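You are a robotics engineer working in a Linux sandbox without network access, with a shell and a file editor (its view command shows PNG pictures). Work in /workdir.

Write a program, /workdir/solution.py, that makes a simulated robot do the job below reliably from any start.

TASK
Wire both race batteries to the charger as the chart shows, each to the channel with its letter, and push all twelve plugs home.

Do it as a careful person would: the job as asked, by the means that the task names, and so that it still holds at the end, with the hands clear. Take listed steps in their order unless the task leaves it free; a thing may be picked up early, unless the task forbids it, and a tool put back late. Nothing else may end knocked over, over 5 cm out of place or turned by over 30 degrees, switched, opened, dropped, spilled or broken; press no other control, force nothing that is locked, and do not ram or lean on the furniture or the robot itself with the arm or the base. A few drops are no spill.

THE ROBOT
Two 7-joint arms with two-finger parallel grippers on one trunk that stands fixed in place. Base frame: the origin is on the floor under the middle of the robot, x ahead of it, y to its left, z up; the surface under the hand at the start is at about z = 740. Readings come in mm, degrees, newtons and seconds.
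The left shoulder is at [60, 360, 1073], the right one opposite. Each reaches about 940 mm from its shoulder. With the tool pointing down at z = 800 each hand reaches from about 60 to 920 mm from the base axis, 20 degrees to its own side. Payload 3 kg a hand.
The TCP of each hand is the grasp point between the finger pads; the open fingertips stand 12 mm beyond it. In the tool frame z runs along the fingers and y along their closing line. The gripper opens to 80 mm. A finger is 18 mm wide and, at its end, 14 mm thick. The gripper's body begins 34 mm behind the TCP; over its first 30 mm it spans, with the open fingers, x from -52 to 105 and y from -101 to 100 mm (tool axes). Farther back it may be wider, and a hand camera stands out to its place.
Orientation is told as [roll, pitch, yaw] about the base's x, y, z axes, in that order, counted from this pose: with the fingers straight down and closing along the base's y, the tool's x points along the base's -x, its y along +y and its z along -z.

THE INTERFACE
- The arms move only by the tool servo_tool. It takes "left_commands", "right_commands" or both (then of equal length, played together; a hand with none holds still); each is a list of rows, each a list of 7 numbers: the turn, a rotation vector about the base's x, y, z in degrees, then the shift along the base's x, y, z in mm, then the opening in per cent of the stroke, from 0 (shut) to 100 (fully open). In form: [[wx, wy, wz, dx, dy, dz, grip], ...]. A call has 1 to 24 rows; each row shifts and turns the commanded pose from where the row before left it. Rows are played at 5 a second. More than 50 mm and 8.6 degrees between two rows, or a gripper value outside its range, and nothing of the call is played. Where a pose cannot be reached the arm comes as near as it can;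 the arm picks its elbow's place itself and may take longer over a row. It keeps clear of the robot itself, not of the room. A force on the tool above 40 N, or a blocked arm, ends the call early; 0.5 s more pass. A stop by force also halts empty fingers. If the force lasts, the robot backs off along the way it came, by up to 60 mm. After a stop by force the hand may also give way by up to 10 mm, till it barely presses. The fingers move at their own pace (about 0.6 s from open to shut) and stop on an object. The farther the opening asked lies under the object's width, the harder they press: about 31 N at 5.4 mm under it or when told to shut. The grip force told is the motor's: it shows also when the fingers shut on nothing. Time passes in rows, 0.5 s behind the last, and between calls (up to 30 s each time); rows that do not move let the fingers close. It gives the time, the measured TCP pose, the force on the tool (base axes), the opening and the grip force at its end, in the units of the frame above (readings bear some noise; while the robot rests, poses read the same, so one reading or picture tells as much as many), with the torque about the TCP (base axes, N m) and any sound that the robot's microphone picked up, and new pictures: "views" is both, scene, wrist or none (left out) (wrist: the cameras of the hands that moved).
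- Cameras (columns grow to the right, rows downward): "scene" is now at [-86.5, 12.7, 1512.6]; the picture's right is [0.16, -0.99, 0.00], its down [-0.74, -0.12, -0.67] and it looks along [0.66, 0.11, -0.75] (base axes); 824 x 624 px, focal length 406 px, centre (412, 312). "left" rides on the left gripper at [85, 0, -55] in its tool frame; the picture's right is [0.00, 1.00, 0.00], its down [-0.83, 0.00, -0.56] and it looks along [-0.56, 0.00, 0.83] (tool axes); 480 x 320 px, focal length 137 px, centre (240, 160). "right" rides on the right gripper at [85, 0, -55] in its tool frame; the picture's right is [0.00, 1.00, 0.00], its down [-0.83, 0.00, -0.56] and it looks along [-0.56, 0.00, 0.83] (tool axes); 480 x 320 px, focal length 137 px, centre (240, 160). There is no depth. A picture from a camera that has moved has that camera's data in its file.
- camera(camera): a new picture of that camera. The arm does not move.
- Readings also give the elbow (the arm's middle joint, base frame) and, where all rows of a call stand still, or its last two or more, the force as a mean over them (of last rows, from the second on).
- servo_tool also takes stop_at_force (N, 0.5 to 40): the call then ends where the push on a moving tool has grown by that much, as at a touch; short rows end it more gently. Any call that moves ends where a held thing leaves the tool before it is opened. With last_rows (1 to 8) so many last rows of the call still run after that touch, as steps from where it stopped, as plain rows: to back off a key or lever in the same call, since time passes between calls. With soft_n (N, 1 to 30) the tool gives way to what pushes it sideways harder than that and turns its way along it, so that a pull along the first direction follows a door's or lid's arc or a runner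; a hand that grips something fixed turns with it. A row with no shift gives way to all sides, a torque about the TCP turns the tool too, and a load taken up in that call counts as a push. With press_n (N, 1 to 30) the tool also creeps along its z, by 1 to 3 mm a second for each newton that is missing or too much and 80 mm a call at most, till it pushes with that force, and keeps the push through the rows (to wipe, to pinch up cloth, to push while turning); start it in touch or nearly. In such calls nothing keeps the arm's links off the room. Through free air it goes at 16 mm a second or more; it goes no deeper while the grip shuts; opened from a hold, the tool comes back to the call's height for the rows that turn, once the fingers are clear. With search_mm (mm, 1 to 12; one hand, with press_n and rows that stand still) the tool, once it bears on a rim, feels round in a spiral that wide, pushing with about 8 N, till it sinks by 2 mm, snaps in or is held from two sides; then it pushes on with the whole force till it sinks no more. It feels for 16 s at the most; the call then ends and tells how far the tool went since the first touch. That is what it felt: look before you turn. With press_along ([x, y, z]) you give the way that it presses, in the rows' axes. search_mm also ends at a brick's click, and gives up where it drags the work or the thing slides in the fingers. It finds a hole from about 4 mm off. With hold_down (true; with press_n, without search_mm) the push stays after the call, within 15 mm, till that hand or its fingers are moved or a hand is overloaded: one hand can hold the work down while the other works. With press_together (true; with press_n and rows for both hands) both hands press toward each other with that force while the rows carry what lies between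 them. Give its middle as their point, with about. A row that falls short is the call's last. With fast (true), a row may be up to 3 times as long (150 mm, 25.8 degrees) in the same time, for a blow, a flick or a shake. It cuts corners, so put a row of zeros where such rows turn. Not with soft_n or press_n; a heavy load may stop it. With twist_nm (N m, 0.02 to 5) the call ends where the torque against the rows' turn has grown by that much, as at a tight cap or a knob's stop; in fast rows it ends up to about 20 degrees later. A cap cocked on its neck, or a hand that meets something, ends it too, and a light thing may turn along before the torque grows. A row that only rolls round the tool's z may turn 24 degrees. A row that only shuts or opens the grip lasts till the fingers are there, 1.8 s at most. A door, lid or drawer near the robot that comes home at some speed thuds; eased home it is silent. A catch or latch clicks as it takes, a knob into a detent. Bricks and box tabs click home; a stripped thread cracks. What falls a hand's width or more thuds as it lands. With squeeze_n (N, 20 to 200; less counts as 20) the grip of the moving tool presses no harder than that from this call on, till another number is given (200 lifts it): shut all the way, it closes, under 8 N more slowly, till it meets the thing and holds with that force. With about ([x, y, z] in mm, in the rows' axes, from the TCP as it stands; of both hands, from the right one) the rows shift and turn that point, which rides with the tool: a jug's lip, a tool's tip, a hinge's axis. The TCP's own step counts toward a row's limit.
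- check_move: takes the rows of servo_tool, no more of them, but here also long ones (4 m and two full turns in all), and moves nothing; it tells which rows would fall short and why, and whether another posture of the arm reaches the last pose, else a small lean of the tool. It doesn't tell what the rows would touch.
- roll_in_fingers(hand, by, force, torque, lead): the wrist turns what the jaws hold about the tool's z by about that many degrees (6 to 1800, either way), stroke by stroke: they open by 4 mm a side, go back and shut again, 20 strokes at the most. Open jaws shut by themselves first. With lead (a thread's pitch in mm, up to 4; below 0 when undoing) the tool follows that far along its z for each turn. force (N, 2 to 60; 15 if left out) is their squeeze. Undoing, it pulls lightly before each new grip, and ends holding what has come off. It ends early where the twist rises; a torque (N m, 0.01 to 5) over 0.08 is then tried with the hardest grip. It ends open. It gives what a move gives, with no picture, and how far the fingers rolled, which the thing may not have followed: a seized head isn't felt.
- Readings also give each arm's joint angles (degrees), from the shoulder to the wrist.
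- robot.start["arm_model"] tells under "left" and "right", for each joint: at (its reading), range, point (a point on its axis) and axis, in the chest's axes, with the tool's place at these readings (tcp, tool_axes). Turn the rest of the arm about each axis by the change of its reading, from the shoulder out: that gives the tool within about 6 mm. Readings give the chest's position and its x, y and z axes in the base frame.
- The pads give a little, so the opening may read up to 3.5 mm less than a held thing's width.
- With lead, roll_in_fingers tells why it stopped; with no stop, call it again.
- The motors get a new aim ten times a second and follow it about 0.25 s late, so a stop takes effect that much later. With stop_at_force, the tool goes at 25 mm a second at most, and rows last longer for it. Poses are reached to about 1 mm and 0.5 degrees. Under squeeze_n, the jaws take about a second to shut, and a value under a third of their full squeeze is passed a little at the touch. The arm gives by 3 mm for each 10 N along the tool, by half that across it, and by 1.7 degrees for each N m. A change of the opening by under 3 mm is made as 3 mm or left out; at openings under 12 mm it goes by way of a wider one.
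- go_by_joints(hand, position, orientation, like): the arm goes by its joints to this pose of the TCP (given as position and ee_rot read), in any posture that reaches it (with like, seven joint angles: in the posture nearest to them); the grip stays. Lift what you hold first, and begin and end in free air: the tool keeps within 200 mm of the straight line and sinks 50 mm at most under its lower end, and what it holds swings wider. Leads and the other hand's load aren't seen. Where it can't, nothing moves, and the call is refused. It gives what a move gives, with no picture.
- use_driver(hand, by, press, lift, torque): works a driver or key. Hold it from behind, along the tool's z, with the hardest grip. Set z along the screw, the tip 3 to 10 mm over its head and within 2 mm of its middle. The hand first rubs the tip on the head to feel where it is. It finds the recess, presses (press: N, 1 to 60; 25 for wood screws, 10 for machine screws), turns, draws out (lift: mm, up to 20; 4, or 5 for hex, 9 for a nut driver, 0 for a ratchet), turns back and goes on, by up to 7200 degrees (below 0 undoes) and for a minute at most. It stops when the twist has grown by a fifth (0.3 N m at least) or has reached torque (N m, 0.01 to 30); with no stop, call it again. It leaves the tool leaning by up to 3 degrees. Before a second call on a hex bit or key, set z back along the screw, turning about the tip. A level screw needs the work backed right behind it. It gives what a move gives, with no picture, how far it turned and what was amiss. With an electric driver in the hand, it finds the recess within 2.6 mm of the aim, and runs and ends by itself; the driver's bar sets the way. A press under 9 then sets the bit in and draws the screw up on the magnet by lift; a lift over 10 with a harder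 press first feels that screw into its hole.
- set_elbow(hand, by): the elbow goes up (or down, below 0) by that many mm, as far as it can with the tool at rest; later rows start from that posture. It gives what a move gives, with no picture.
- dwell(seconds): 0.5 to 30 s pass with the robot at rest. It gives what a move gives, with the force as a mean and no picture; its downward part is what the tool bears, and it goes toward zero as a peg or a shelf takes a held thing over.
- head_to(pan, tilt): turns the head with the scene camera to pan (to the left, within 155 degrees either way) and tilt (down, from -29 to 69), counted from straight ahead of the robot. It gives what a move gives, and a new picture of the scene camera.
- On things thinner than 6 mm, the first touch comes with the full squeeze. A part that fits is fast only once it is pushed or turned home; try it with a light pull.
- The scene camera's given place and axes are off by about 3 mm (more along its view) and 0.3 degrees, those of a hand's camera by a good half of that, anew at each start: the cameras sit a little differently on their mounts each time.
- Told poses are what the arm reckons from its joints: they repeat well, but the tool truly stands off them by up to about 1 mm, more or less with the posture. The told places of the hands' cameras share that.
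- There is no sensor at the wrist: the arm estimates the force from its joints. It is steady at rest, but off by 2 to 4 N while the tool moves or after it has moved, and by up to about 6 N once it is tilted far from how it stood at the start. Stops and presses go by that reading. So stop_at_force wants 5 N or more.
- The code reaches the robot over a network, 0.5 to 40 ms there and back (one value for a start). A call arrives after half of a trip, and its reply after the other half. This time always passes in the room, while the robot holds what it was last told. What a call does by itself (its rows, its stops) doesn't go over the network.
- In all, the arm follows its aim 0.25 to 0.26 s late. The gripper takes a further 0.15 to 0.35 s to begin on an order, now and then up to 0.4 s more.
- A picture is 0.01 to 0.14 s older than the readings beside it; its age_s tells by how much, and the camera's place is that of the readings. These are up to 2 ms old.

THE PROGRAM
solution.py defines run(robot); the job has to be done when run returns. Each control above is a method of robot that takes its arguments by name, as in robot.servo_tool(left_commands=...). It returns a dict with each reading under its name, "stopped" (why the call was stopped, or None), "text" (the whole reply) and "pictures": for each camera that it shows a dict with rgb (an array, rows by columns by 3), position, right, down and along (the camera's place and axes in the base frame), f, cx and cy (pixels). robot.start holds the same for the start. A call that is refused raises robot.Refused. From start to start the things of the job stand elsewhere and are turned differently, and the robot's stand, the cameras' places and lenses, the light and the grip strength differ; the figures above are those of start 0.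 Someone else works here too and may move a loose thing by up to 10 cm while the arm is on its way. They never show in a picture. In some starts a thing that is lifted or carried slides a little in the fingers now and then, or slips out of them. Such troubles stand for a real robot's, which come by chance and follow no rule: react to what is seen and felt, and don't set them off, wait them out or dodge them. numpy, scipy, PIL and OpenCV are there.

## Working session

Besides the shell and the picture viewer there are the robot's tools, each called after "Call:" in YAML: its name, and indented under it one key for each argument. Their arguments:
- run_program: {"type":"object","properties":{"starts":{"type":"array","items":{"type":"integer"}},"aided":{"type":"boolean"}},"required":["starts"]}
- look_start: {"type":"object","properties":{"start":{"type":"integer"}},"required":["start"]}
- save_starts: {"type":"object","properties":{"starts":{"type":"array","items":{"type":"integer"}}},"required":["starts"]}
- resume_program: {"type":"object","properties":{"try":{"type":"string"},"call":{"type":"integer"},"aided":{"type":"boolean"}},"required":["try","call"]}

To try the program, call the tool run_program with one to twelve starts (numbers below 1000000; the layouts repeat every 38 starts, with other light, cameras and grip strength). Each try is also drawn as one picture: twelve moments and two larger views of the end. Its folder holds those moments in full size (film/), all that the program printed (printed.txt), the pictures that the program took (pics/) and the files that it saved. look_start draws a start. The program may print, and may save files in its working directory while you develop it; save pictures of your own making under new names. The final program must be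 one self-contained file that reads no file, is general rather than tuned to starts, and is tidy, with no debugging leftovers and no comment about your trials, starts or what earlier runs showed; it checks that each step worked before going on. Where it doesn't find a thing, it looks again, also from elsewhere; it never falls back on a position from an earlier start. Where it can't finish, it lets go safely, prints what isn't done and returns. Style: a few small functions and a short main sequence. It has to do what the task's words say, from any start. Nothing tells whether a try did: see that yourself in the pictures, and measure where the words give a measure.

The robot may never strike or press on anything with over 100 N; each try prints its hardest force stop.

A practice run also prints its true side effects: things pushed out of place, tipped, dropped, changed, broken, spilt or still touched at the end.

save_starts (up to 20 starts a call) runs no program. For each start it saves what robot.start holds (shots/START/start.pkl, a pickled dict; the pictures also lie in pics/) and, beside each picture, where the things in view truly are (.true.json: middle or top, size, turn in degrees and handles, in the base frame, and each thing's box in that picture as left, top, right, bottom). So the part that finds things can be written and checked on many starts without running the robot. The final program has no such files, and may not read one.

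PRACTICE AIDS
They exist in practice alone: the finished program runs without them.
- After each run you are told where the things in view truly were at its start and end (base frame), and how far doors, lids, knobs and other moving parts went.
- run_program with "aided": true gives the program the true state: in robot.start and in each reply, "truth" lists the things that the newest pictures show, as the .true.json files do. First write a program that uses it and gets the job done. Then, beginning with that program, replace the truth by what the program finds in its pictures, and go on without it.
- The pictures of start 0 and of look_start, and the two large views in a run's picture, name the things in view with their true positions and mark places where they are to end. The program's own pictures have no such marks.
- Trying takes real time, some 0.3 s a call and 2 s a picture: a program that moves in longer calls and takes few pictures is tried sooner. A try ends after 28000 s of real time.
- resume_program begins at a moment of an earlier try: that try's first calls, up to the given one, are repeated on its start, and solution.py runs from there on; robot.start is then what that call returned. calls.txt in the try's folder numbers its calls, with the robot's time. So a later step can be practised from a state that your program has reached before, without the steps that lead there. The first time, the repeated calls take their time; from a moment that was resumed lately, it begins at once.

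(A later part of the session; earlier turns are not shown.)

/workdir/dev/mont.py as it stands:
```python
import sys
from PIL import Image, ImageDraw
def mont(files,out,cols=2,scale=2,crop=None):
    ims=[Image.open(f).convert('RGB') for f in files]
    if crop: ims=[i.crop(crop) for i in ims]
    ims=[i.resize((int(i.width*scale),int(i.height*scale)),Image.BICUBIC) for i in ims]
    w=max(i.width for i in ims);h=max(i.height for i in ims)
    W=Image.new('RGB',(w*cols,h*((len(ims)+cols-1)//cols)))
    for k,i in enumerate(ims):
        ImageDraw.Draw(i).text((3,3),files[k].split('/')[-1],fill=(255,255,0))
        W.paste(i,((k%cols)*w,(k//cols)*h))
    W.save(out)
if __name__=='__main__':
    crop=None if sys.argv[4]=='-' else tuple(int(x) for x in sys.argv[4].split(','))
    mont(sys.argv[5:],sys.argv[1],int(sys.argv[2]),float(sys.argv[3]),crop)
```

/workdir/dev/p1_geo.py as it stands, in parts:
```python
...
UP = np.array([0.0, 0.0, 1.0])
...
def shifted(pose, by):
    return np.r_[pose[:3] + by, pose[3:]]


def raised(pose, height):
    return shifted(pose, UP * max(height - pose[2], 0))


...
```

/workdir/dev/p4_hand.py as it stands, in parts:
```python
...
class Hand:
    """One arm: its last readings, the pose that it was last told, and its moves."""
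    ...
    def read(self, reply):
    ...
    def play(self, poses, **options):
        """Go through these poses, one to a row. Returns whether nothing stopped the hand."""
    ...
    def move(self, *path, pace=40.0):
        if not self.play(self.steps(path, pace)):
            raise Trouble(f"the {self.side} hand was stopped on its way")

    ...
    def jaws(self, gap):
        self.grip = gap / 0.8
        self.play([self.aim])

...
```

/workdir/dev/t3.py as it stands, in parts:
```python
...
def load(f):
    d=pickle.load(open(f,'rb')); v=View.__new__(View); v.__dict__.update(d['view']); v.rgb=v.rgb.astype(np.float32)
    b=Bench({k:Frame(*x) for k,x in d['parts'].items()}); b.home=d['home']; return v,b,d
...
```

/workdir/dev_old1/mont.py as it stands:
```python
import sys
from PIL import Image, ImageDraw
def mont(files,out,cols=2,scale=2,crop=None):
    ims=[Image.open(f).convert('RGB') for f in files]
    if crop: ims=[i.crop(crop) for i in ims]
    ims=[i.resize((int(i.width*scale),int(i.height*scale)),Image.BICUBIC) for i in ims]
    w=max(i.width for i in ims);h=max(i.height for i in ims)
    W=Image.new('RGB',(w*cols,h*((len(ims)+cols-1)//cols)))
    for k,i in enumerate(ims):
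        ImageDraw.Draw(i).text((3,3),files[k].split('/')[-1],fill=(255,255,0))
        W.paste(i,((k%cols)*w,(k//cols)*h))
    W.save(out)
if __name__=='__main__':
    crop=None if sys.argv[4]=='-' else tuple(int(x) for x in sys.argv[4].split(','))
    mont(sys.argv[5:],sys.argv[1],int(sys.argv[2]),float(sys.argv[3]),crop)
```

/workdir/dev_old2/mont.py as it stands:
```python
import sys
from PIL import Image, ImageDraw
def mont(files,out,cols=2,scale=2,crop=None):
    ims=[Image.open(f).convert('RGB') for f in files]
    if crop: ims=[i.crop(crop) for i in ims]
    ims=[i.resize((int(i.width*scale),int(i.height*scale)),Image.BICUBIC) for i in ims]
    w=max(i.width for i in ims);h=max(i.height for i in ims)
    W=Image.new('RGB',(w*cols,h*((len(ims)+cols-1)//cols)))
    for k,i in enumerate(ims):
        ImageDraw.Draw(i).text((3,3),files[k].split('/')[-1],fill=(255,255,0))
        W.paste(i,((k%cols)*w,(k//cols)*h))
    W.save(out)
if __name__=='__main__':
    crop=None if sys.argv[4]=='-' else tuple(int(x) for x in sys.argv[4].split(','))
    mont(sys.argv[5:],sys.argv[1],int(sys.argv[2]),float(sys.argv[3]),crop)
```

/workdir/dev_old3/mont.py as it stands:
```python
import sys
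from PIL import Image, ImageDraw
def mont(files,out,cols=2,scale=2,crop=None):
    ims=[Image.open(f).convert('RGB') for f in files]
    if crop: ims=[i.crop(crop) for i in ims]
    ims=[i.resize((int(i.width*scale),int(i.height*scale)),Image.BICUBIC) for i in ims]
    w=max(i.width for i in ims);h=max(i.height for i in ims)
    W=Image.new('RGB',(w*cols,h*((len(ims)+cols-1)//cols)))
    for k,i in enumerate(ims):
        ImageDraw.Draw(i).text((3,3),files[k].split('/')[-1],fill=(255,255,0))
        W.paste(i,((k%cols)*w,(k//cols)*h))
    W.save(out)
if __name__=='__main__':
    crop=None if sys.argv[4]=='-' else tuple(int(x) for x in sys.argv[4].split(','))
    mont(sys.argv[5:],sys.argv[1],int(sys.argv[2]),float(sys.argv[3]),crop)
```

View /workdir/v/a.jpg

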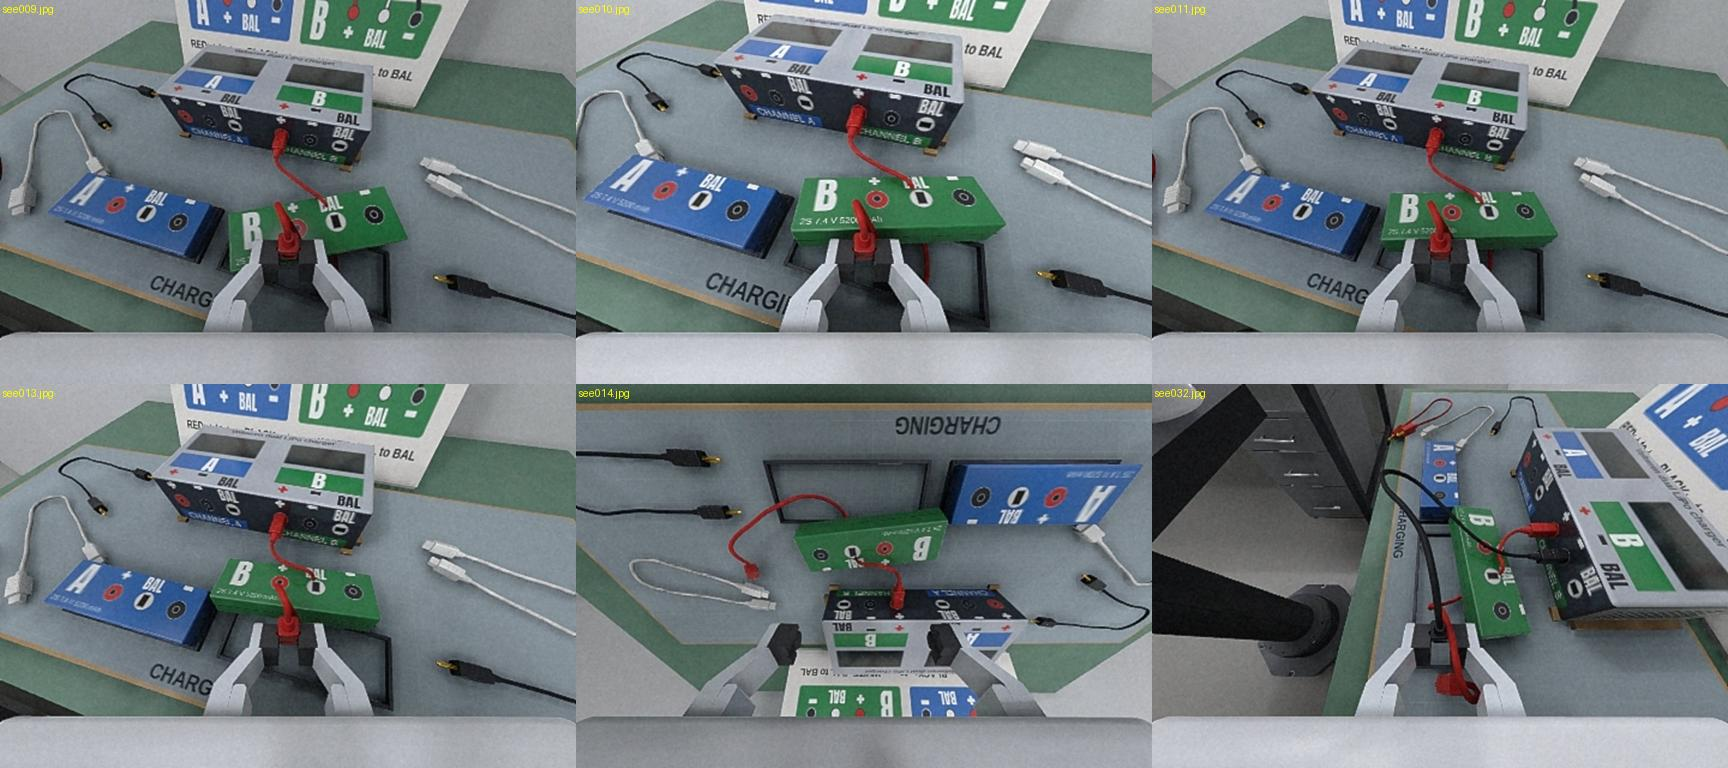

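```bash
cd /workdir; python3 dev/mont.py v/a.jpg 3 0.6 - runs/019_start4/see00{3,4,5,6,7,8}.jpg; python3 - <<'E'
import pickle,glob,numpy as np
np.set_printoptions(suppress=True,precision=1)
for n in range(1,12):
    d=pickle.load(open(f'/workdir/runs/019_start4/see{n:03d}.pkl','rb'))
    print(n,[(t['name'],t['centre'],t.get('yaw'),t.get('tilt')) for t in d['all'] if 'batt' in t['name'].lower() and 'plug' not in t['name']])
print([t['name'] for t in d['all']])
E
cat dev/moved.py
```

```text
1 []
2 []
3 []
4 []
5 []
6 []
7 []
8 []
9 []
10 []
11 []
['red lead', 'red plug', 'red plug', 'white lead', 'white plug', 'white plug', 'black lead', 'black plug', 'black plug', 'black lead', 'black plug', 'black plug', 'red lead', 'red plug', 'red plug', 'white lead']
import pickle,glob,sys,re,numpy as np
for run in sys.argv[1:]:
    log=open(f'runs/{run}/printed.txt').read(); T={int(a):float(b) for a,b in re.findall(r'see#(\d+) ([\d.]+)',log)}
    last={}; print(run)
    for f in sorted(glob.glob(f'runs/{run}/see*.pkl')):
        n=int(f[-7:-4]); d=pickle.load(open(f,'rb')); y0=d['parts']['charger'][0][1]
        for t in d['all'] or []:
            if t['name'].endswith('lead'):
                k=(t['name'].split()[0],'A' if t['centre'][1]>y0 else 'B'); c=np.array(t['centre'])
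                if abs(c[1]-y0)<170: continue
                if k in last and np.linalg.norm(c-last[k][0])>4: print('  ',k,'t',last[k][1],'->',T.get(n),(c-last[k][0]).round(),'top',t['top_z'])
                last[k]=(c,T.get(n))
```

View /workdir/v/a.jpg

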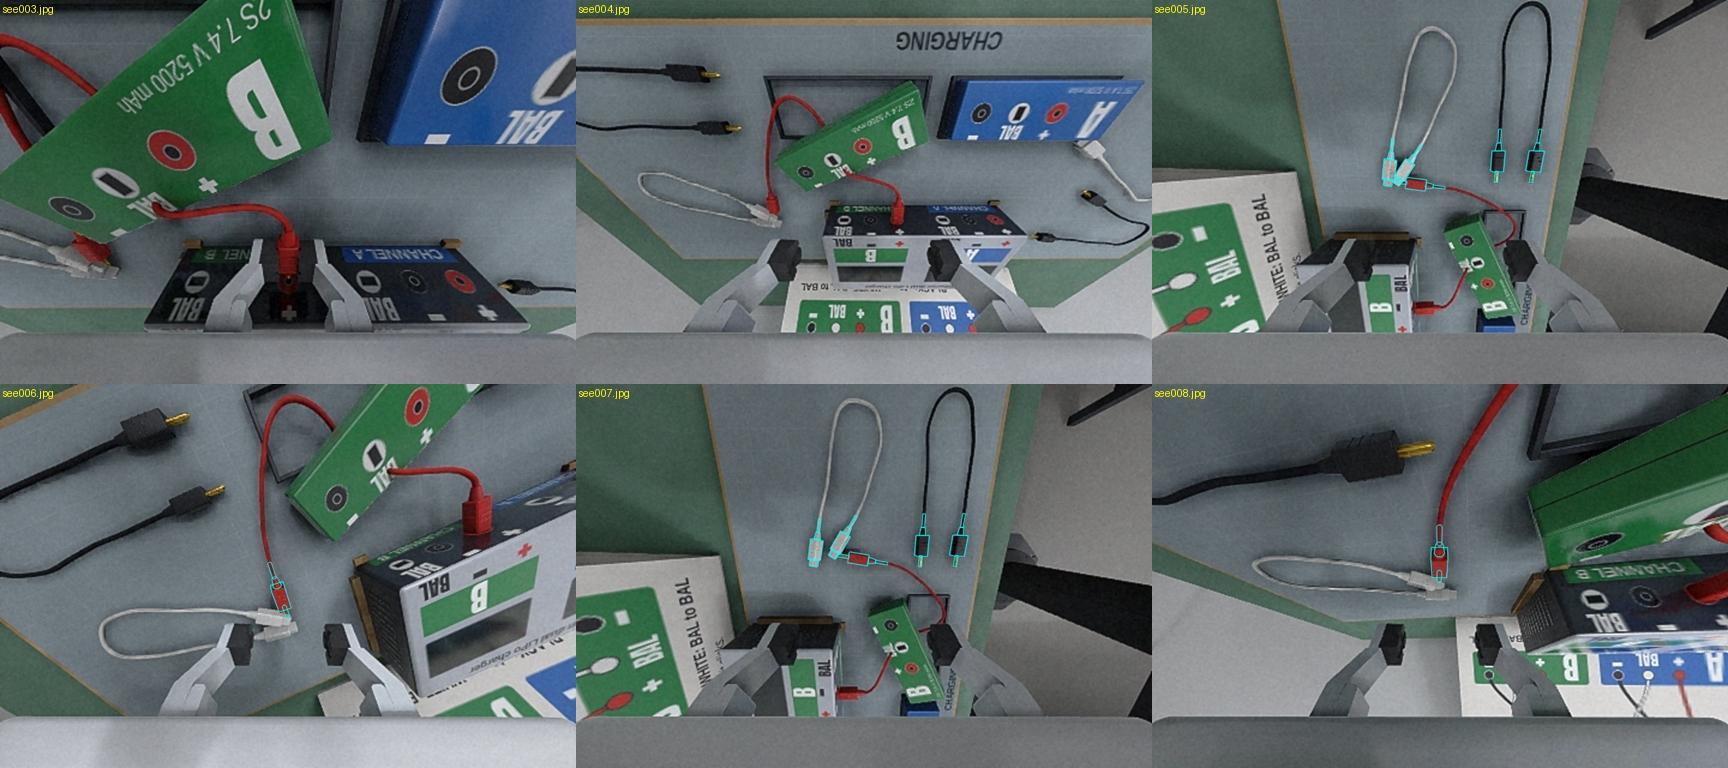

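```bash
cd /workdir; cat dev/e8.py dev/e9.py dev/mk.py; ls runs | tail -5; cut -c1-260 runs/020*/printed.txt | grep -v '^ *$' | head -40; sed -n 20,45p runs/019_start4/calls.txt | cut -c1-150
```

```text
def run(robot):
    L=Arm(robot,'left'); L.grip=0; R=Arm(robot,'right'); R.grip=0
    def st(r): print(r['clock'],'L',r['left_position'],r['left_ee_rot'],r['left_wrist_force'],r['left_finger_gap'],'R',r['right_position'],r['right_ee_rot'],r['right_wrist_force'],r['right_elbow'],r.get('heard'),r['stopped'])
    st(robot.start)
    p=L.p.copy(); p[2]=824
    rows=L.rows(p,L.cR,25,7); L.cp=p; rows+=[[0]*7]+L.rows(np.array([681.4,-7.3,834.4]),rpy(0,0,.7),25,7); L.sync()
    r=L.play(rows); st(r)
    robot.camera(camera='scene'); robot.camera(camera='right'); robot.camera(camera='left')
    for k in range(4):
        if r['stopped']: break
        r=L.go([678,40,834],rpy(0,0,-21),step=25,turn=7); st(r)
        r=L.go([681.4,-7.3,834.4],rpy(0,0,.7),step=25,turn=7); st(r)
def run(robot):
    h=Hand(robot,'left'); h.grip=0.0; g=Hand(robot,'right'); g.grip=0.0
    last={}
    def state(tag):
        T=robot.camera(camera='scene')['truth']
        L=[(t['name'][0]+('A' if t['corners'][0][1]>-150 else 'B'),np.array(t['centre'])) for t in T if t['name'].endswith('lead')]
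        W=[t['centre'] for t in T if t['name']=='white plug']
        print(tag,h.clock,h.at.round(),W,[(k,(c-last[k]).round().tolist()) for k,c in L if k in last and k!='wA' and np.linalg.norm(c-last[k])>1.5],flush=True)
        last.update({k:c for k,c in L})
    state('start')
    lifted=raised(h.aim,834.3); over=np.array([684.5,-6.8,833.5,0.8,0,0]); mid=0.45*lifted+0.55*over
    h.move(lifted,mid,pace=25.); state('mid')
    for i in range(4):
        P=h.steps([over],10.0,4.0)
        for j in range(0,len(P),3):
            h.play(P[j:j+3]); state((i,j))
        h.move(mid,pace=25.); state('back')
"""python3 dev/mk.py exp.py : library + an experiment's run()"""
import sys,glob
src=''.join(open(f).read() for f in sorted(glob.glob('/workdir/dev/p[1-9]_*.py')))+open('/workdir/dev/dbg.py').read()+'OPTIONS=[]\n'+open(sys.argv[1]).read()
compile(src,'solution.py','exec'); open('/workdir/solution.py','w').write(src)
019_start6
019_start7
019_start8
020_start1
021_start1
start 42.7 [666. 182. 761.] [ 0.9 -0.3 -0.6] []
0 43.8 [666. 183. 834.] [ 2.  -0.6 -0.6] [('wA', [-7.0, -3.0, 28.0], 827.0)]
3 45.0 [657. 153. 834.] [ 2.3 -1.5 -0.2] [('wA', [-37.0, -25.0, 2.0], 827.0)]
6 46.1 [664. 110. 834.] [1.7 0.2 0.6] [('wA', [-27.0, -55.0, -2.0], 827.0)]
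9 47.2 [671.  66. 833.] [ 1.3 -1.7 -0.4] [('wA', [-3.0, -35.0, 2.0], 826.0)]
12 48.4 [679.  23. 833.] [ 1.5  0.3 -0.1] [('wA', [3.0, -54.0, -6.0], 826.0)]
15 49.5 [684.  -7. 833.] [ 2.   0.8 -2.2] [('rA', [-2.0, 0.0, 0.0], 755.0), ('wA', [-40.0, -53.0, 14.0], 826.0)]
end 49.5 [684.  -7. 833.] [ 2.   0.8 -2.2] [('wA', [-19.0, -53.0, -39.0], 826.0)]
20 31.1 s servo_tool
21 34.0 s servo_tool
22 34.7 s servo_tool
23 34.7 s camera
24 37.1 s check_move
25 39.3 s servo_tool
26 40.1 s servo_tool
27 40.1 s camera
28 41.2 s servo_tool
29 41.9 s servo_tool
30 43.5 s servo_tool
31 44.4 s servo_tool
32 48.3 s servo_tool
33 49.4 s servo_tool
34 50.1 s servo_tool
35 50.9 s servo_tool
36 50.9 s camera
37 53.0 s servo_tool
38 54.7 s servo_tool
39 55.6 s servo_tool
40 56.5 s servo_tool
41 59.8 s servo_tool
42 60.5 s servo_tool
43 61.2 s servo_tool
44 62.0 s servo_tool
45 62.7 s servo_tool
```

```bash
cd /workdir; sed -n 20,38p runs/019_start1/calls.txt | tr '\n' ';'; echo; python3 dev/moved.py 018_start1 018_start2 018_start3 018_start4 2>&1 | head -30; ls runs | tr '\n' ' '; cat > dev/e10.py <<'E'
def run(robot):
    h=Hand(robot,'left'); g=Hand(robot,'right'); g.grip=0.0; h.grip=30.0
    last={}
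    def state(tag):
        T=robot.camera(camera='scene')['truth']
        L=[(t['name'][0]+('A' if t['corners'][0][1]>-150 else 'B'),np.array(t['centre'])) for t in T if t['name'].endswith('lead')]
        print(tag,h.clock,h.at.round(),h.force,h.gap,[(k,(c-last[k]).round().tolist()) for k,c in L if k in last and np.linalg.norm(c-last[k])>1.5],flush=True)
        last.update({k:c for k,c in L})
    state('start')
    h.jaws(24)
    lifted=raised(h.aim,834.3); over=np.array([684.5,-6.8,833.5,0.8,0,0]); fwd=lifted.copy(); fwd[0]=654
    h.move(lifted,fwd,over,pace=25.); state('over')
    h.move(shifted(over,-45*UP),pace=15.); state('down')
    h.move(over,fwd,pace=25.); state('back')
E
python3 dev/mk.py dev/e10.py
```

```text
20 30.3 s servo_tool;21 33.2 s servo_tool;22 33.9 s servo_tool;23 33.9 s camera;24 35.7 s check_move;25 37.8 s servo_tool;26 38.5 s servo_tool;27 38.5 s camera;28 39.6 s servo_tool;29 40.3 s servo_tool;30 41.8 s servo_tool;31 42.7 s servo_tool;32 46.7 s servo_tool;33 47.8 s servo_tool;34 48.6 s servo_tool;35 49.4 s servo_tool;36 49.4 s camera;37 51.5 s servo_tool;38 53.1 s servo_tool;
018_start1
   ('white', 'B') t 39.5 -> 50.1 [-4.  5.  0.] top 755.0
018_start2
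   ('red', 'A') t 39.4 -> 50.8 [ 5. -1.  0.] top 756.0
   ('white', 'B') t 39.4 -> 50.8 [18. 16.  4.] top 766.0
   ('white', 'B') t 142.9 -> 184.9 [-74. 121.   8.] top 781.0
   ('white', 'B') t 343.0 -> 403.7 [ 1.  0. -4.] top 781.0
018_start3
   ('black', 'B') t 40.5 -> 51.9 [9. 4. 0.] top 754.0
   ('white', 'B') t 40.5 -> 51.9 [-44.  86.  13.] top 788.0
018_start4
   ('white', 'B') t 144.6 -> 387.8 [-137.  135.   14.] top 781.0
002_start1 004_start0 005_start0 006_start0 007_start0 008_start0 009_start0 009_start38 010_start0 011_start1 011_start2 011_start4 011_start5 012_start1 013_start1 014_start1 015_start1 016_start1 016_start2 016_start4 016_start5 017_start1 017_start2 017_start3 017_start4 017_start5 017_start6 017_start7 017_start8 018_start1 018_start2 018_start3 018_start4 018_start5 018_start6 019_start1 019_start2 019_start3 019_start4 019_start5 019_start6 019_start7 019_start8 020_start1 021_start1 
```

Call:
resume_program:
  try: "019_start1"
  call: 30
  aided: true

```text
start 1: the program ran to its end; ended at 51 s after 8 calls; force stops 0; side effects: none; picture: runs/022_start1/film.png
truly, at the start (base frame, mm): red lead middle [588.0, 271.0, 752.0]; red plug middle [569.0, 177.0, 754.0], turned -179.0 degrees; red plug middle [611.0, 178.0, 754.0], turned -179.0 degrees; white lead middle [686.0, 272.0, 752.0]; white plug middle [667.0, 181.0, 754.0], turned -179.0 degrees; white plug middle [709.0, 182.0, 754.0], turned -179.0 degrees; black lead middle [784.0, 274.0, 752.0]; black plug middle [765.0, 180.0, 754.0], turned -179.0 degrees; black plug middle [807.0, 180.0, 754.0], turned -179.0 degrees; black lead middle [597.0, -345.0, 752.0]; black plug middle [574.0, -252.0, 754.0], turned 1.0 degrees; black plug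 middle [616.0, -251.0, 754.0], turned 1.0 degrees; red lead middle [695.0, -344.0, 752.0]; red plug middle [672.0, -251.0, 754.0], turned 1.0 degrees; red plug middle [714.0, -250.0, 754.0], turned 1.0 degrees; white lead middle [792.0, -343.0, 752.0]
truly, at the end (base frame, mm): red lead middle [588.0, 271.0, 752.0]; red plug middle [569.0, 177.0, 754.0], turned -179.0 degrees; red plug middle [611.0, 178.0, 754.0], turned -179.0 degrees; white lead middle [686.0, 272.0, 752.0]; white plug middle [667.0, 181.0, 754.0], turned -179.0 degrees; white plug middle [709.0, 182.0, 754.0], turned -179.0 degrees; black lead middle [784.0, 274.0, 752.0]; black plug middle [765.0, 180.0, 754.0], turned -179.0 degrees; black plug middle [807.0, 180.0, 754.0], turned -179.0 degrees; black lead middle [597.0, -345.0, 752.0]; black plug middle [574.0, -252.0, 754.0], turned 1.0 degrees; black plug middle [616.0, -251.0, 754.0], turned 1.0 degrees; red lead middle [695.0, -344.0, 752.0]; red plug middle [672.0, -251.0, 754.0], turned 1.0 degrees; red plug middle [714.0, -250.0, 754.0], turned 1.0 degrees; white lead middle [792.0, -343.0, 752.0]
start 41.8 [666. 182. 762.] [ 0.9 -0.3 -0.5] 23.9 []
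over 46.4 [684.  -6. 833.] [ 1.  -0.1  0. ] 23.9 []
down 47.6 [684.  -7. 789.] [ 1.6 -1.5  0.5] 23.9 []
back 51.1 [654. 182. 834.] [ 0.9 -0.4  1.8] 23.9 []
```

```bash
cd /workdir; ls runs/020_start1/pics | grep png | tr '\n' ' '; python3 dev/mont.py v/a.jpg 3 2.0 270,200,530,380 $(ls runs/020_start1/pics/*scene.png | tail -6)
```

```text
039_scene.png 041_scene.png 043_scene.png 045_scene.png 047_scene.png 049_scene.png 051_scene.png 053_scene.png 
```

View /workdir/v/a.jpg

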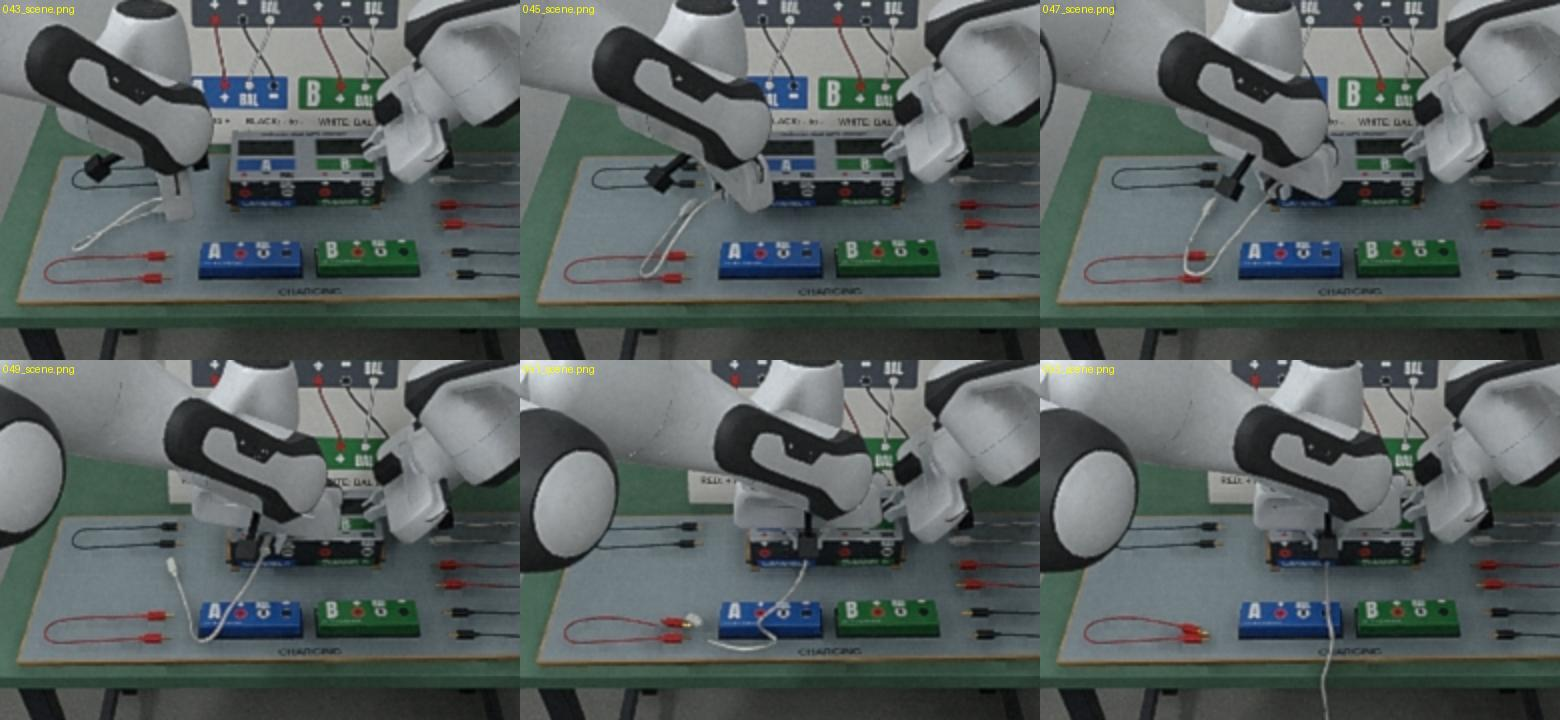

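```bash
cd /workdir; tail -8 runs/020_start1/calls.txt | tr '\n' ';'; for f in 049 051 053; do python3 -c "
import json;d=json.load(open('runs/020_start1/pics/${f}_scene.json'));print({k:v for k,v in d.items() if 'age' in k or 'time' in k or 'clock' in k})"; done; cat > dev/e10.py <<'E'
def run(robot):
    h=Hand(robot,'left'); g=Hand(robot,'right'); g.grip=0.0; h.grip=0.0
    last={}
    def state(tag):
        r=robot.camera(camera='scene'); T=r['truth']
        L=[(t['name'][0]+('A' if t['corners'][0][1]>-150 else 'B'),np.array(t['centre'])) for t in T if t['name'].endswith('lead')]
        W=[(t['centre'],t['yaw'],t['tilt']) for t in T if t['name']=='white plug']
        print(tag,r['clock'],h.at.round(),h.aim[3].round(),h.force,h.gap,W,[(k,(c-last[k]).round().tolist()) for k,c in L if k in last and k!='wA' and np.linalg.norm(c-last[k])>1.5],flush=True)
        last.update({k:c for k,c in L})
    state('start')
    h.play([h.aim]*10); state('waited')
    over=np.array([684.5,-6.8,833.5,0.8,0,0]); back=h.aim.copy()
    for k in range(3):
        h.move(over,pace=25.); state('over'); h.play([h.aim]*3); state('rest')
        h.move(back,pace=25.); state('back')
E
python3 dev/mk.py dev/e10.py
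```

```text
39 47.2 s servo_tool;40 47.2 s camera;41 48.4 s servo_tool;42 48.4 s camera;43 49.5 s servo_tool;44 49.5 s camera;45 52.0 s dwell;46 52.0 s camera;{'age_s': 0.096}
{'age_s': 0.117}
{'age_s': 0.118}
```

Call:
resume_program:
  try: "020_start1"
  call: 49
  aided: true

```text
refused: call: 1 to 46 in that try
```

Call:
resume_program:
  try: "020_start1"
  call: 42
  aided: true

```text
start 1: the program crashed; ended at 48 s after 1 calls; force stops 0; side effects: duo balance lead a x is still touched; picture: runs/023_start1/film.png
truly, at the start (base frame, mm): red lead middle [588.0, 271.0, 752.0]; red plug middle [569.0, 177.0, 754.0], turned -179.0 degrees; red plug middle [611.0, 178.0, 754.0], turned -179.0 degrees; white lead middle [686.0, 272.0, 752.0]; white plug middle [667.0, 181.0, 754.0], turned -179.0 degrees; white plug middle [709.0, 182.0, 754.0], turned -179.0 degrees; black lead middle [784.0, 274.0, 752.0]; black plug middle [765.0, 180.0, 754.0], turned -179.0 degrees; black plug middle [807.0, 180.0, 754.0], turned -179.0 degrees; black lead middle [597.0, -345.0, 752.0]; black plug middle [574.0, -252.0, 754.0], turned 1.0 degrees; black plug middle [616.0, -251.0, 754.0], turned 1.0 degrees; red lead middle [695.0, -344.0, 752.0]; red plug middle [672.0, -251.0, 754.0], turned 1.0 degrees; red plug middle [714.0, -250.0, 754.0], turned 1.0 degrees; white lead middle [792.0, -343.0, 752.0]
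truly, at the end (base frame, mm): red lead middle [588.0, 271.0, 752.0]; red plug middle [569.0, 177.0, 754.0], turned -179.0 degrees; red plug middle [611.0, 178.0, 754.0], turned -179.0 degrees; white lead middle [615.0, 100.0, 776.0]; white plug middle [680.0, 23.0, 826.0], turned -104.0 degrees; white plug middle [709.0, 167.0, 756.0], turned -72.0 degrees; black lead middle [784.0, 274.0, 752.0]; black plug middle [765.0, 180.0, 754.0], turned -179.0 degrees; black plug middle [807.0, 180.0, 754.0], turned -179.0 degrees; black lead middle [597.0, -345.0, 752.0]; black plug middle [574.0, -252.0, 754.0], turned 1.0 degrees; black plug middle [616.0, -251.0, 754.0], turned 1.0 degrees; red lead middle [695.0, -344.0, 752.0]; red plug middle [672.0, -251.0, 754.0], turned 1.0 degrees; red plug middle [714.0, -250.0, 754.0], turned 1.0 degrees; white lead middle [792.0, -343.0, 752.0]
Traceback (most recent call last):
  File "solution.py", line 1095, in run
    state('start')
    ~~~~~^^^^^^^^^
  File "solution.py", line 1093, in state
    print(tag,r['clock'],h.at.round(),h.aim[3].round(),h.force,h.gap,W,[(k,(c-last[k]).round().tolist()) for k,c in L if k in last and k!='wA' and np.linalg.norm(c-last[k])>1.5],flush=True)
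              ~^^^^^^^^^
KeyError: 'clock'
```

```bash
cd /workdir; sed -i "s/print(tag,r\['clock'\]/print(tag,h.clock/" dev/e10.py; python3 - <<'E'
s=open('/workdir/dev/mk.py').read()
if 'clock' not in s:
    s=s.replace("open(sys.argv[1]).read()","open(sys.argv[1]).read()+'\\n_r=run\\ndef run(robot):\\n    _r(robot)\\n'")
open('/workdir/dev/mk.py','w').write(s)
E
sed -i 's/^    h=Hand(robot,.left.); g=Hand/    robot.start=robot.dwell(seconds=0.5); h=Hand(robot,"left"); g=Hand/' dev/e10.py; python3 dev/mk.py dev/e10.py
```

```text
(no output)
```

Call:
resume_program:
  try: "020_start1"
  call: 42
  aided: true

```text
start 1: the program ran to its end; ended at 64 s after 22 calls; force stops 0; side effects: duo balance lead a x is still touched; picture: runs/024_start1/film.png
truly, at the start (base frame, mm): red lead middle [588.0, 271.0, 752.0]; red plug middle [569.0, 177.0, 754.0], turned -179.0 degrees; red plug middle [611.0, 178.0, 754.0], turned -179.0 degrees; white lead middle [686.0, 272.0, 752.0]; white plug middle [667.0, 181.0, 754.0], turned -179.0 degrees; white plug middle [709.0, 182.0, 754.0], turned -179.0 degrees; black lead middle [784.0, 274.0, 752.0]; black plug middle [765.0, 180.0, 754.0], turned -179.0 degrees; black plug middle [807.0, 180.0, 754.0], turned -179.0 degrees; black lead middle [597.0, -345.0, 752.0]; black plug middle [574.0, -252.0, 754.0], turned 1.0 degrees; black plug middle [616.0, -251.0, 754.0], turned 1.0 degrees; red lead middle [695.0, -344.0, 752.0]; red plug middle [672.0, -251.0, 754.0], turned 1.0 degrees; red plug middle [714.0, -250.0, 754.0], turned 1.0 degrees; white lead middle [792.0, -343.0, 752.0]
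truly, at the end (base frame, mm): red lead middle [593.0, 276.0, 752.0]; red plug middle [573.0, 185.0, 754.0], turned -178.0 degrees; red plug middle [611.0, 180.0, 754.0], turned 180.0 degrees; white lead middle [620.0, 104.0, 780.0]; white plug middle [680.0, 22.0, 827.0], turned -103.0 degrees; white plug middle [691.0, 172.0, 755.0], turned 125.0 degrees; black lead middle [783.0, 274.0, 752.0]; black plug middle [761.0, 179.0, 754.0], turned -178.0 degrees; black plug middle [803.0, 181.0, 754.0], turned 179.0 degrees; black lead middle [593.0, -345.0, 752.0]; black plug middle [576.0, -251.0, 754.0], turned -6.0 degrees; black plug middle [624.0, -253.0, 755.0], turned -6.0 degrees; red lead middle [669.0, -334.0, 752.0]; red plug middle [645.0, -236.0, 755.0], turned -9.0 degrees; red plug middle [744.0, -257.0, 756.0], turned -35.0 degrees; white lead middle [784.0, -329.0, 753.0]
start 49.4 [679.  23. 833.] -13.0 [2.  0.7 0. ] 11.2 [([680.0, 23.0, 826.0], -104.0, 90), ([709.0, 167.0, 756.0], -71.0, 90)] []
waited 51.9 [679.  23. 833.] -13.0 [ 2.1  0.8 -0.1] 11.2 [([680.0, 23.0, 826.0], -104.0, 90), ([709.0, 167.0, 756.0], -71.0, 90)] []
over 53.8 [684.  -6. 834.] 1.0 [ 3.  -0.6 -0.5] 11.2 [([685.0, -6.0, 827.0], -89.0, 90), ([701.0, 168.0, 755.0], -62.0, 87)] [('rA', [5.0, 5.0, 0.0]), ('bB', [-4.0, 0.0, 0.0]), ('rB', [-26.0, 10.0, 0.0]), ('wB', [-8.0, 14.0, 1.0])]
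rest 55.7 [685.  -7. 834.] 1.0 [ 2.5 -1.2 -0.9] 11.2 [([685.0, -7.0, 827.0], -89.0, 90), ([701.0, 168.0, 755.0], -62.0, 87)] []
back 56.8 [679.  23. 833.] -13.0 [-0.5 -0.5 -0.4] 11.2 [([680.0, 22.0, 826.0], -103.0, 90), ([696.0, 176.0, 755.0], -36.0, 90)] []
over 58.1 [684.  -7. 834.] 1.0 [ 1.2  2.2 -0.1] 11.2 [([685.0, -7.0, 827.0], -89.0, 90), ([694.0, 169.0, 756.0], -57.0, 90)] []
rest 59.3 [684.  -7. 834.] 1.0 [1.2 2.4 0.2] 11.2 [([685.0, -7.0, 827.0], -89.0, 90), ([695.0, 169.0, 756.0], -57.0, 90)] []
back 60.4 [679.  23. 833.] -13.0 [ 2.1 -1.4 -0.7] 11.2 [([680.0, 23.0, 826.0], -103.0, 91), ([692.0, 173.0, 755.0], 124.0, 90)] []
over 61.5 [684.  -6. 833.] 1.0 [ 0.2  2.3 -1. ] 11.2 [([685.0, -6.0, 826.0], -89.0, 90), ([694.0, 168.0, 756.0], -55.0, 89)] []
rest 62.7 [684.  -6. 833.] 1.0 [ 0.7  1.8 -0.6] 11.2 [([685.0, -6.0, 826.0], -89.0, 90), ([694.0, 167.0, 756.0], -56.0, 90)] []
back 63.8 [679.  22. 834.] -13.0 [ 0.8 -0.5  1.1] 11.2 [([680.0, 22.0, 827.0], -103.0, 90), ([691.0, 172.0, 755.0], 125.0, 90)] []
```

```bash
cd /workdir; cat > /tmp/m2.py <<'E'
import pickle,glob,sys,re,numpy as np
for run in sorted(glob.glob('runs/01[89]_*')):
    log=open(f'{run}/printed.txt').read(); T={int(a):float(b) for a,b in re.findall(r'see#(\d+) ([\d.]+)',log)}
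    first=re.search(r"plan \('charger', '(.)', '(\w+)'",log).groups()
    last={}; ev=[]
    for f in sorted(glob.glob(f'{run}/see*.pkl')):
        n=int(f[-7:-4]); d=pickle.load(open(f,'rb')); y0=d['parts']['charger'][0][1]
        for t in d['all'] or []:
            if t['name'].endswith('lead'):
                k=(t['name'].split()[0][0],'A' if t['centre'][1]>y0 else 'B'); c=np.array(t['centre'])
                if abs(c[1]-y0)<200 or k[1]==first[0]: continue
                if k in last and np.linalg.norm(c-last[k][0])>0.5: ev.append('%s%s@%s-%s:%d'%(*k,last[k][1],T.get(n),np.linalg.norm(c-last[k][0])))
                last[k]=(c,T.get(n))
    print(run[5:],first,ev[:8])
E
python3 /tmp/m2.py; cut -c1-200 runs/021_start1/printed.txt | grep -v '^ *$' | head -12
```

```text
018_start1 ('A', 'white') ['bB@39.5-50.1:3', 'rB@39.5-50.1:3', 'wB@39.5-50.1:6', 'wB@50.1-89.2:1', 'wB@292.9-305.8:1']
018_start2 ('B', 'red') ['rA@39.4-50.8:5', 'wA@39.4-50.8:1', 'bA@39.4-50.8:3', 'rA@155.9-184.9:1', 'wA@155.9-184.9:1', 'bA@155.9-184.9:2']
018_start3 ('A', 'white') ['bB@40.5-51.9:9', 'rB@40.5-51.9:1', 'wB@40.5-51.9:97', 'wB@51.9-75.9:1', 'wB@75.9-106.0:1', 'wB@116.5-127.8:1', 'wB@258.2-283.1:1']
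018_start4 ('B', 'red') []
018_start5 ('A', 'black') ['rB@179.5-212.4:1']
018_start6 ('B', 'red') []
019_start1 ('A', 'white') ['bB@38.5-49.4:6', 'rB@38.5-49.4:3', 'wB@38.5-49.4:14', 'bB@49.4-79.8:3', 'rB@49.4-79.8:2', 'wB@49.4-79.8:3', 'rB@147.7-170.7:1', 'rB@171.6-192.2:1']
019_start2 ('B', 'red') ['rA@162.5-197.6:1']
019_start3 ('A', 'white') ['wB@39.5-51.3:1']
019_start4 ('B', 'red') ['rA@40.1-50.9:10', 'wA@40.1-50.9:47', 'bA@40.1-50.9:20', 'bA@128.9-158.5:1', 'wA@160.8-172.5:1']
019_start5 ('A', 'white') ['bB@40.3-51.4:4', 'rB@40.3-51.4:18', 'wB@40.3-51.4:15', 'bB@177.2-194.7:2', 'rB@177.2-194.7:2', 'wB@177.2-194.7:2', 'bB@197.0-214.4:1']
019_start6 ('B', 'red') []
019_start7 ('A', 'white') []
019_start8 ('B', 'red') ['rA@40.6-52.4:9', 'wA@40.6-52.4:1']
start 42.7 [666. 182. 761.] [[667.0, 181.0, 754.0], [709.0, 182.0, 754.0]] []
mid 45.4 [676.  78. 833.] [[676.0, 78.0, 826.0], [711.0, 172.0, 756.0]] []
(0, 0) 46.5 [678.  55. 833.] [[679.0, 55.0, 826.0], [712.0, 168.0, 756.0]] []
(0, 3) 47.7 [680.  32. 834.] [[681.0, 31.0, 827.0], [712.0, 167.0, 756.0]] []
(0, 6) 48.8 [682.  10. 832.] [[682.0, 9.0, 825.0], [710.0, 165.0, 756.0]] []
(0, 9) 49.8 [684.  -7. 835.] [[685.0, -7.0, 828.0], [696.0, 158.0, 754.0]] []
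back 51.6 [676.  78. 834.] [[676.0, 78.0, 827.0], [689.0, 171.0, 755.0]] []
(1, 0) 52.8 [678.  55. 834.] [[678.0, 55.0, 827.0], [688.0, 160.0, 754.0]] []
(1, 3) 53.9 [680.  32. 834.] [[681.0, 32.0, 827.0], [688.0, 155.0, 755.0]] []
(1, 6) 55.0 [682.  10. 834.] [[683.0, 10.0, 827.0], [691.0, 148.0, 756.0]] []
(1, 9) 56.0 [683.  -6. 834.] [[684.0, -6.0, 827.0], [690.0, 141.0, 756.0]] []
back 57.7 [675.  79. 835.] [[676.0, 79.0, 828.0], [684.0, 144.0, 756.0]] []
```

```bash
cd /workdir; cat > dev/e10.py <<'E'
def run(robot):
    robot.start=robot.dwell(seconds=0.5); h=Hand(robot,"left"); g=Hand(robot,'right'); g.grip=0.0; h.grip=0.0
    last={}
    def state(tag):
        r=robot.camera(camera='scene'); T=r['truth']; robot.camera(camera='left')
        L=[(t['name'][0]+('A' if t['corners'][0][1]>-150 else 'B'),np.array(t['centre'])) for t in T if t['name'].endswith('lead')]
        W=[(t['centre'],t['yaw'],t['tilt']) for t in T if t['name']=='white plug'][1:]
        print(tag,h.clock,h.at.round(),h.aim[3].round(),h.force,W,[(k,(c-last[k]).round().tolist()) for k,c in L if k in last and k!='wA' and np.linalg.norm(c-last[k])>1.5],flush=True)
        last.update({k:c for k,c in L})
    state('start')
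    over=np.array([684.5,-6.8,833.5,0.8,0,0]); back=h.aim.copy()
    h.move(np.r_[back[:3],-40,0,0],pace=25.); state('turned')
    h.move(np.r_[over[:3],-40,0,0],pace=25.); state('over, turned')
    h.move(over,pace=25.); state('over')
    h.move(shifted(over,-45*UP),pace=15.); state('down')
E
python3 dev/mk.py dev/e10.py
```

```text
(no output)
```

Call:
resume_program:
  try: "020_start1"
  call: 42
  aided: true

```text
start 1: the program ran to its end; ended at 55 s after 15 calls; force stops 0; side effects: duo balance lead a x is still touched; picture: runs/025_start1/film.png
truly, at the start (base frame, mm): red lead middle [588.0, 271.0, 752.0]; red plug middle [569.0, 177.0, 754.0], turned -179.0 degrees; red plug middle [611.0, 178.0, 754.0], turned -179.0 degrees; white lead middle [686.0, 272.0, 752.0]; white plug middle [667.0, 181.0, 754.0], turned -179.0 degrees; white plug middle [709.0, 182.0, 754.0], turned -179.0 degrees; black lead middle [784.0, 274.0, 752.0]; black plug middle [765.0, 180.0, 754.0], turned -179.0 degrees; black plug middle [807.0, 180.0, 754.0], turned -179.0 degrees; black lead middle [597.0, -345.0, 752.0]; black plug middle [574.0, -252.0, 754.0], turned 1.0 degrees; black plug middle [616.0, -251.0, 754.0], turned 1.0 degrees; red lead middle [695.0, -344.0, 752.0]; red plug middle [672.0, -251.0, 754.0], turned 1.0 degrees; red plug middle [714.0, -250.0, 754.0], turned 1.0 degrees; white lead middle [792.0, -343.0, 752.0]
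truly, at the end (base frame, mm): red lead middle [588.0, 271.0, 752.0]; red plug middle [569.0, 177.0, 754.0], turned -179.0 degrees; red plug middle [611.0, 178.0, 754.0], turned -179.0 degrees; white lead middle [611.0, 81.0, 768.0]; white plug middle [686.0, -7.0, 782.0], turned -89.0 degrees; white plug middle [699.0, 162.0, 754.0], turned -74.0 degrees; black lead middle [784.0, 274.0, 752.0]; black plug middle [765.0, 180.0, 754.0], turned -179.0 degrees; black plug middle [807.0, 180.0, 754.0], turned -179.0 degrees; black lead middle [597.0, -345.0, 752.0]; black plug middle [574.0, -252.0, 754.0], turned 1.0 degrees; black plug middle [616.0, -251.0, 754.0], turned 1.0 degrees; red lead middle [695.0, -344.0, 752.0]; red plug middle [672.0, -251.0, 754.0], turned 1.0 degrees; red plug middle [714.0, -250.0, 754.0], turned 1.0 degrees; white lead middle [792.0, -343.0, 752.0]
start 49.4 [679.  23. 833.] -13.0 [ 2.   0.7 -0.1] [([709.0, 167.0, 756.0], -71.0, 90)] []
turned 50.8 [679.  23. 833.] -40.0 [ 1.9 -1.4 -0.8] [([709.0, 167.0, 756.0], -71.0, 90)] []
over, turned 51.7 [685.  -7. 834.] -40.0 [ 0.5 -0.3  0.1] [([703.0, 164.0, 756.0], -72.0, 90)] []
over 53.6 [685.  -7. 833.] 1.0 [ 2.5 -0.7 -0.6] [([697.0, 163.0, 755.0], -79.0, 90)] []
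down 54.8 [685.  -7. 789.] 1.0 [ 2.3 -1.7  0.1] [([699.0, 162.0, 754.0], -74.0, 90)] []
```

```bash
cd /workdir; python3 dev/mont.py v/a.jpg 3 1.1 - $(ls runs/025_start1/pics/*left.png | tail -5) $(ls runs/019_start1/pics/*left.png | sed -n 9p)
```

```text
(no output)
```

View /workdir/v/a.jpg

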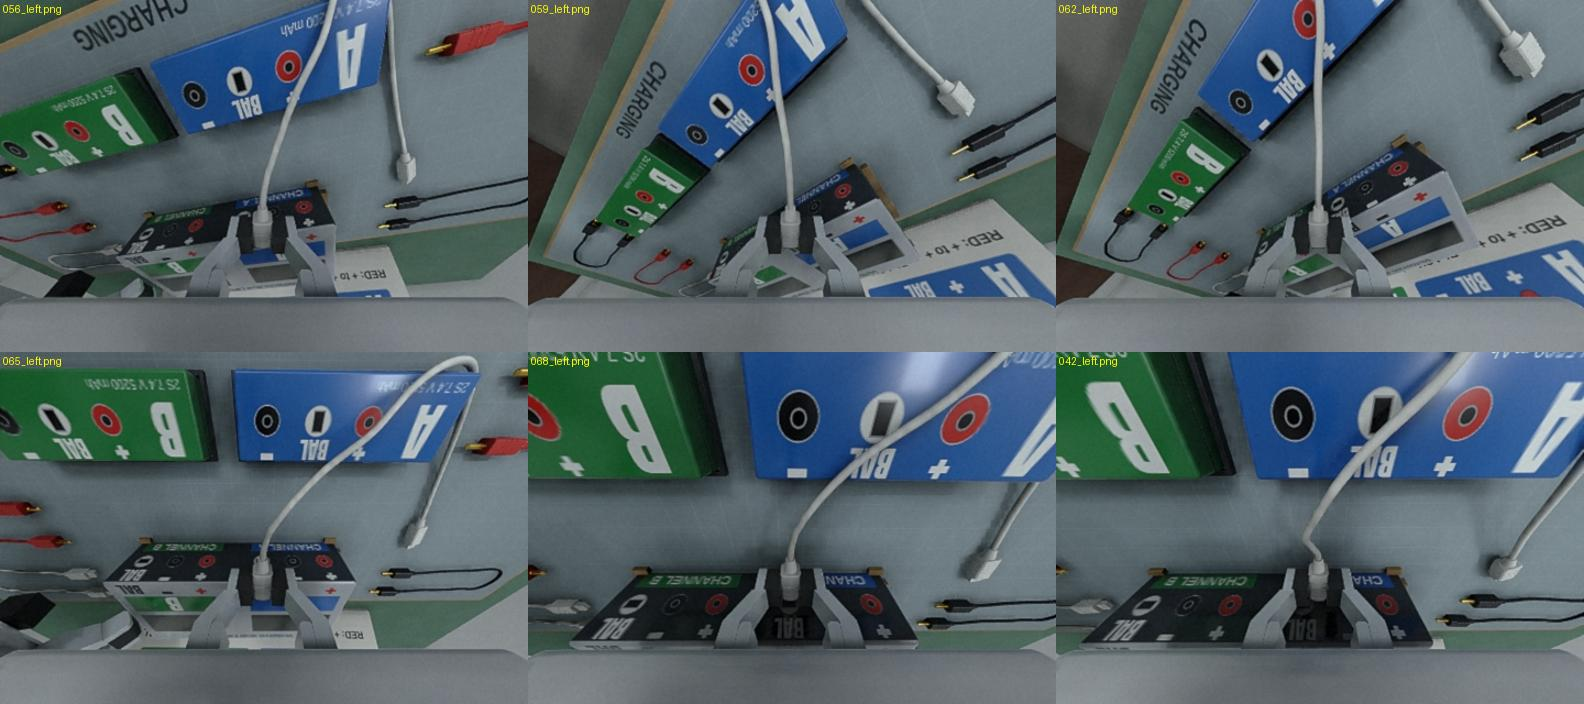

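```bash
cd /workdir; python3 dev/mont.py v/a.jpg 4 1.3 330,180,630,480 runs/019_start5/see007.jpg runs/019_start7/see007.jpg runs/019_start2/see019.jpg runs/019_start3/see007.jpg runs/019_start2/see007.jpg runs/019_start7/see025.jpg runs/019_start6/see026.jpg runs/019_start8/see028.jpg
```

```text
(no output)
```

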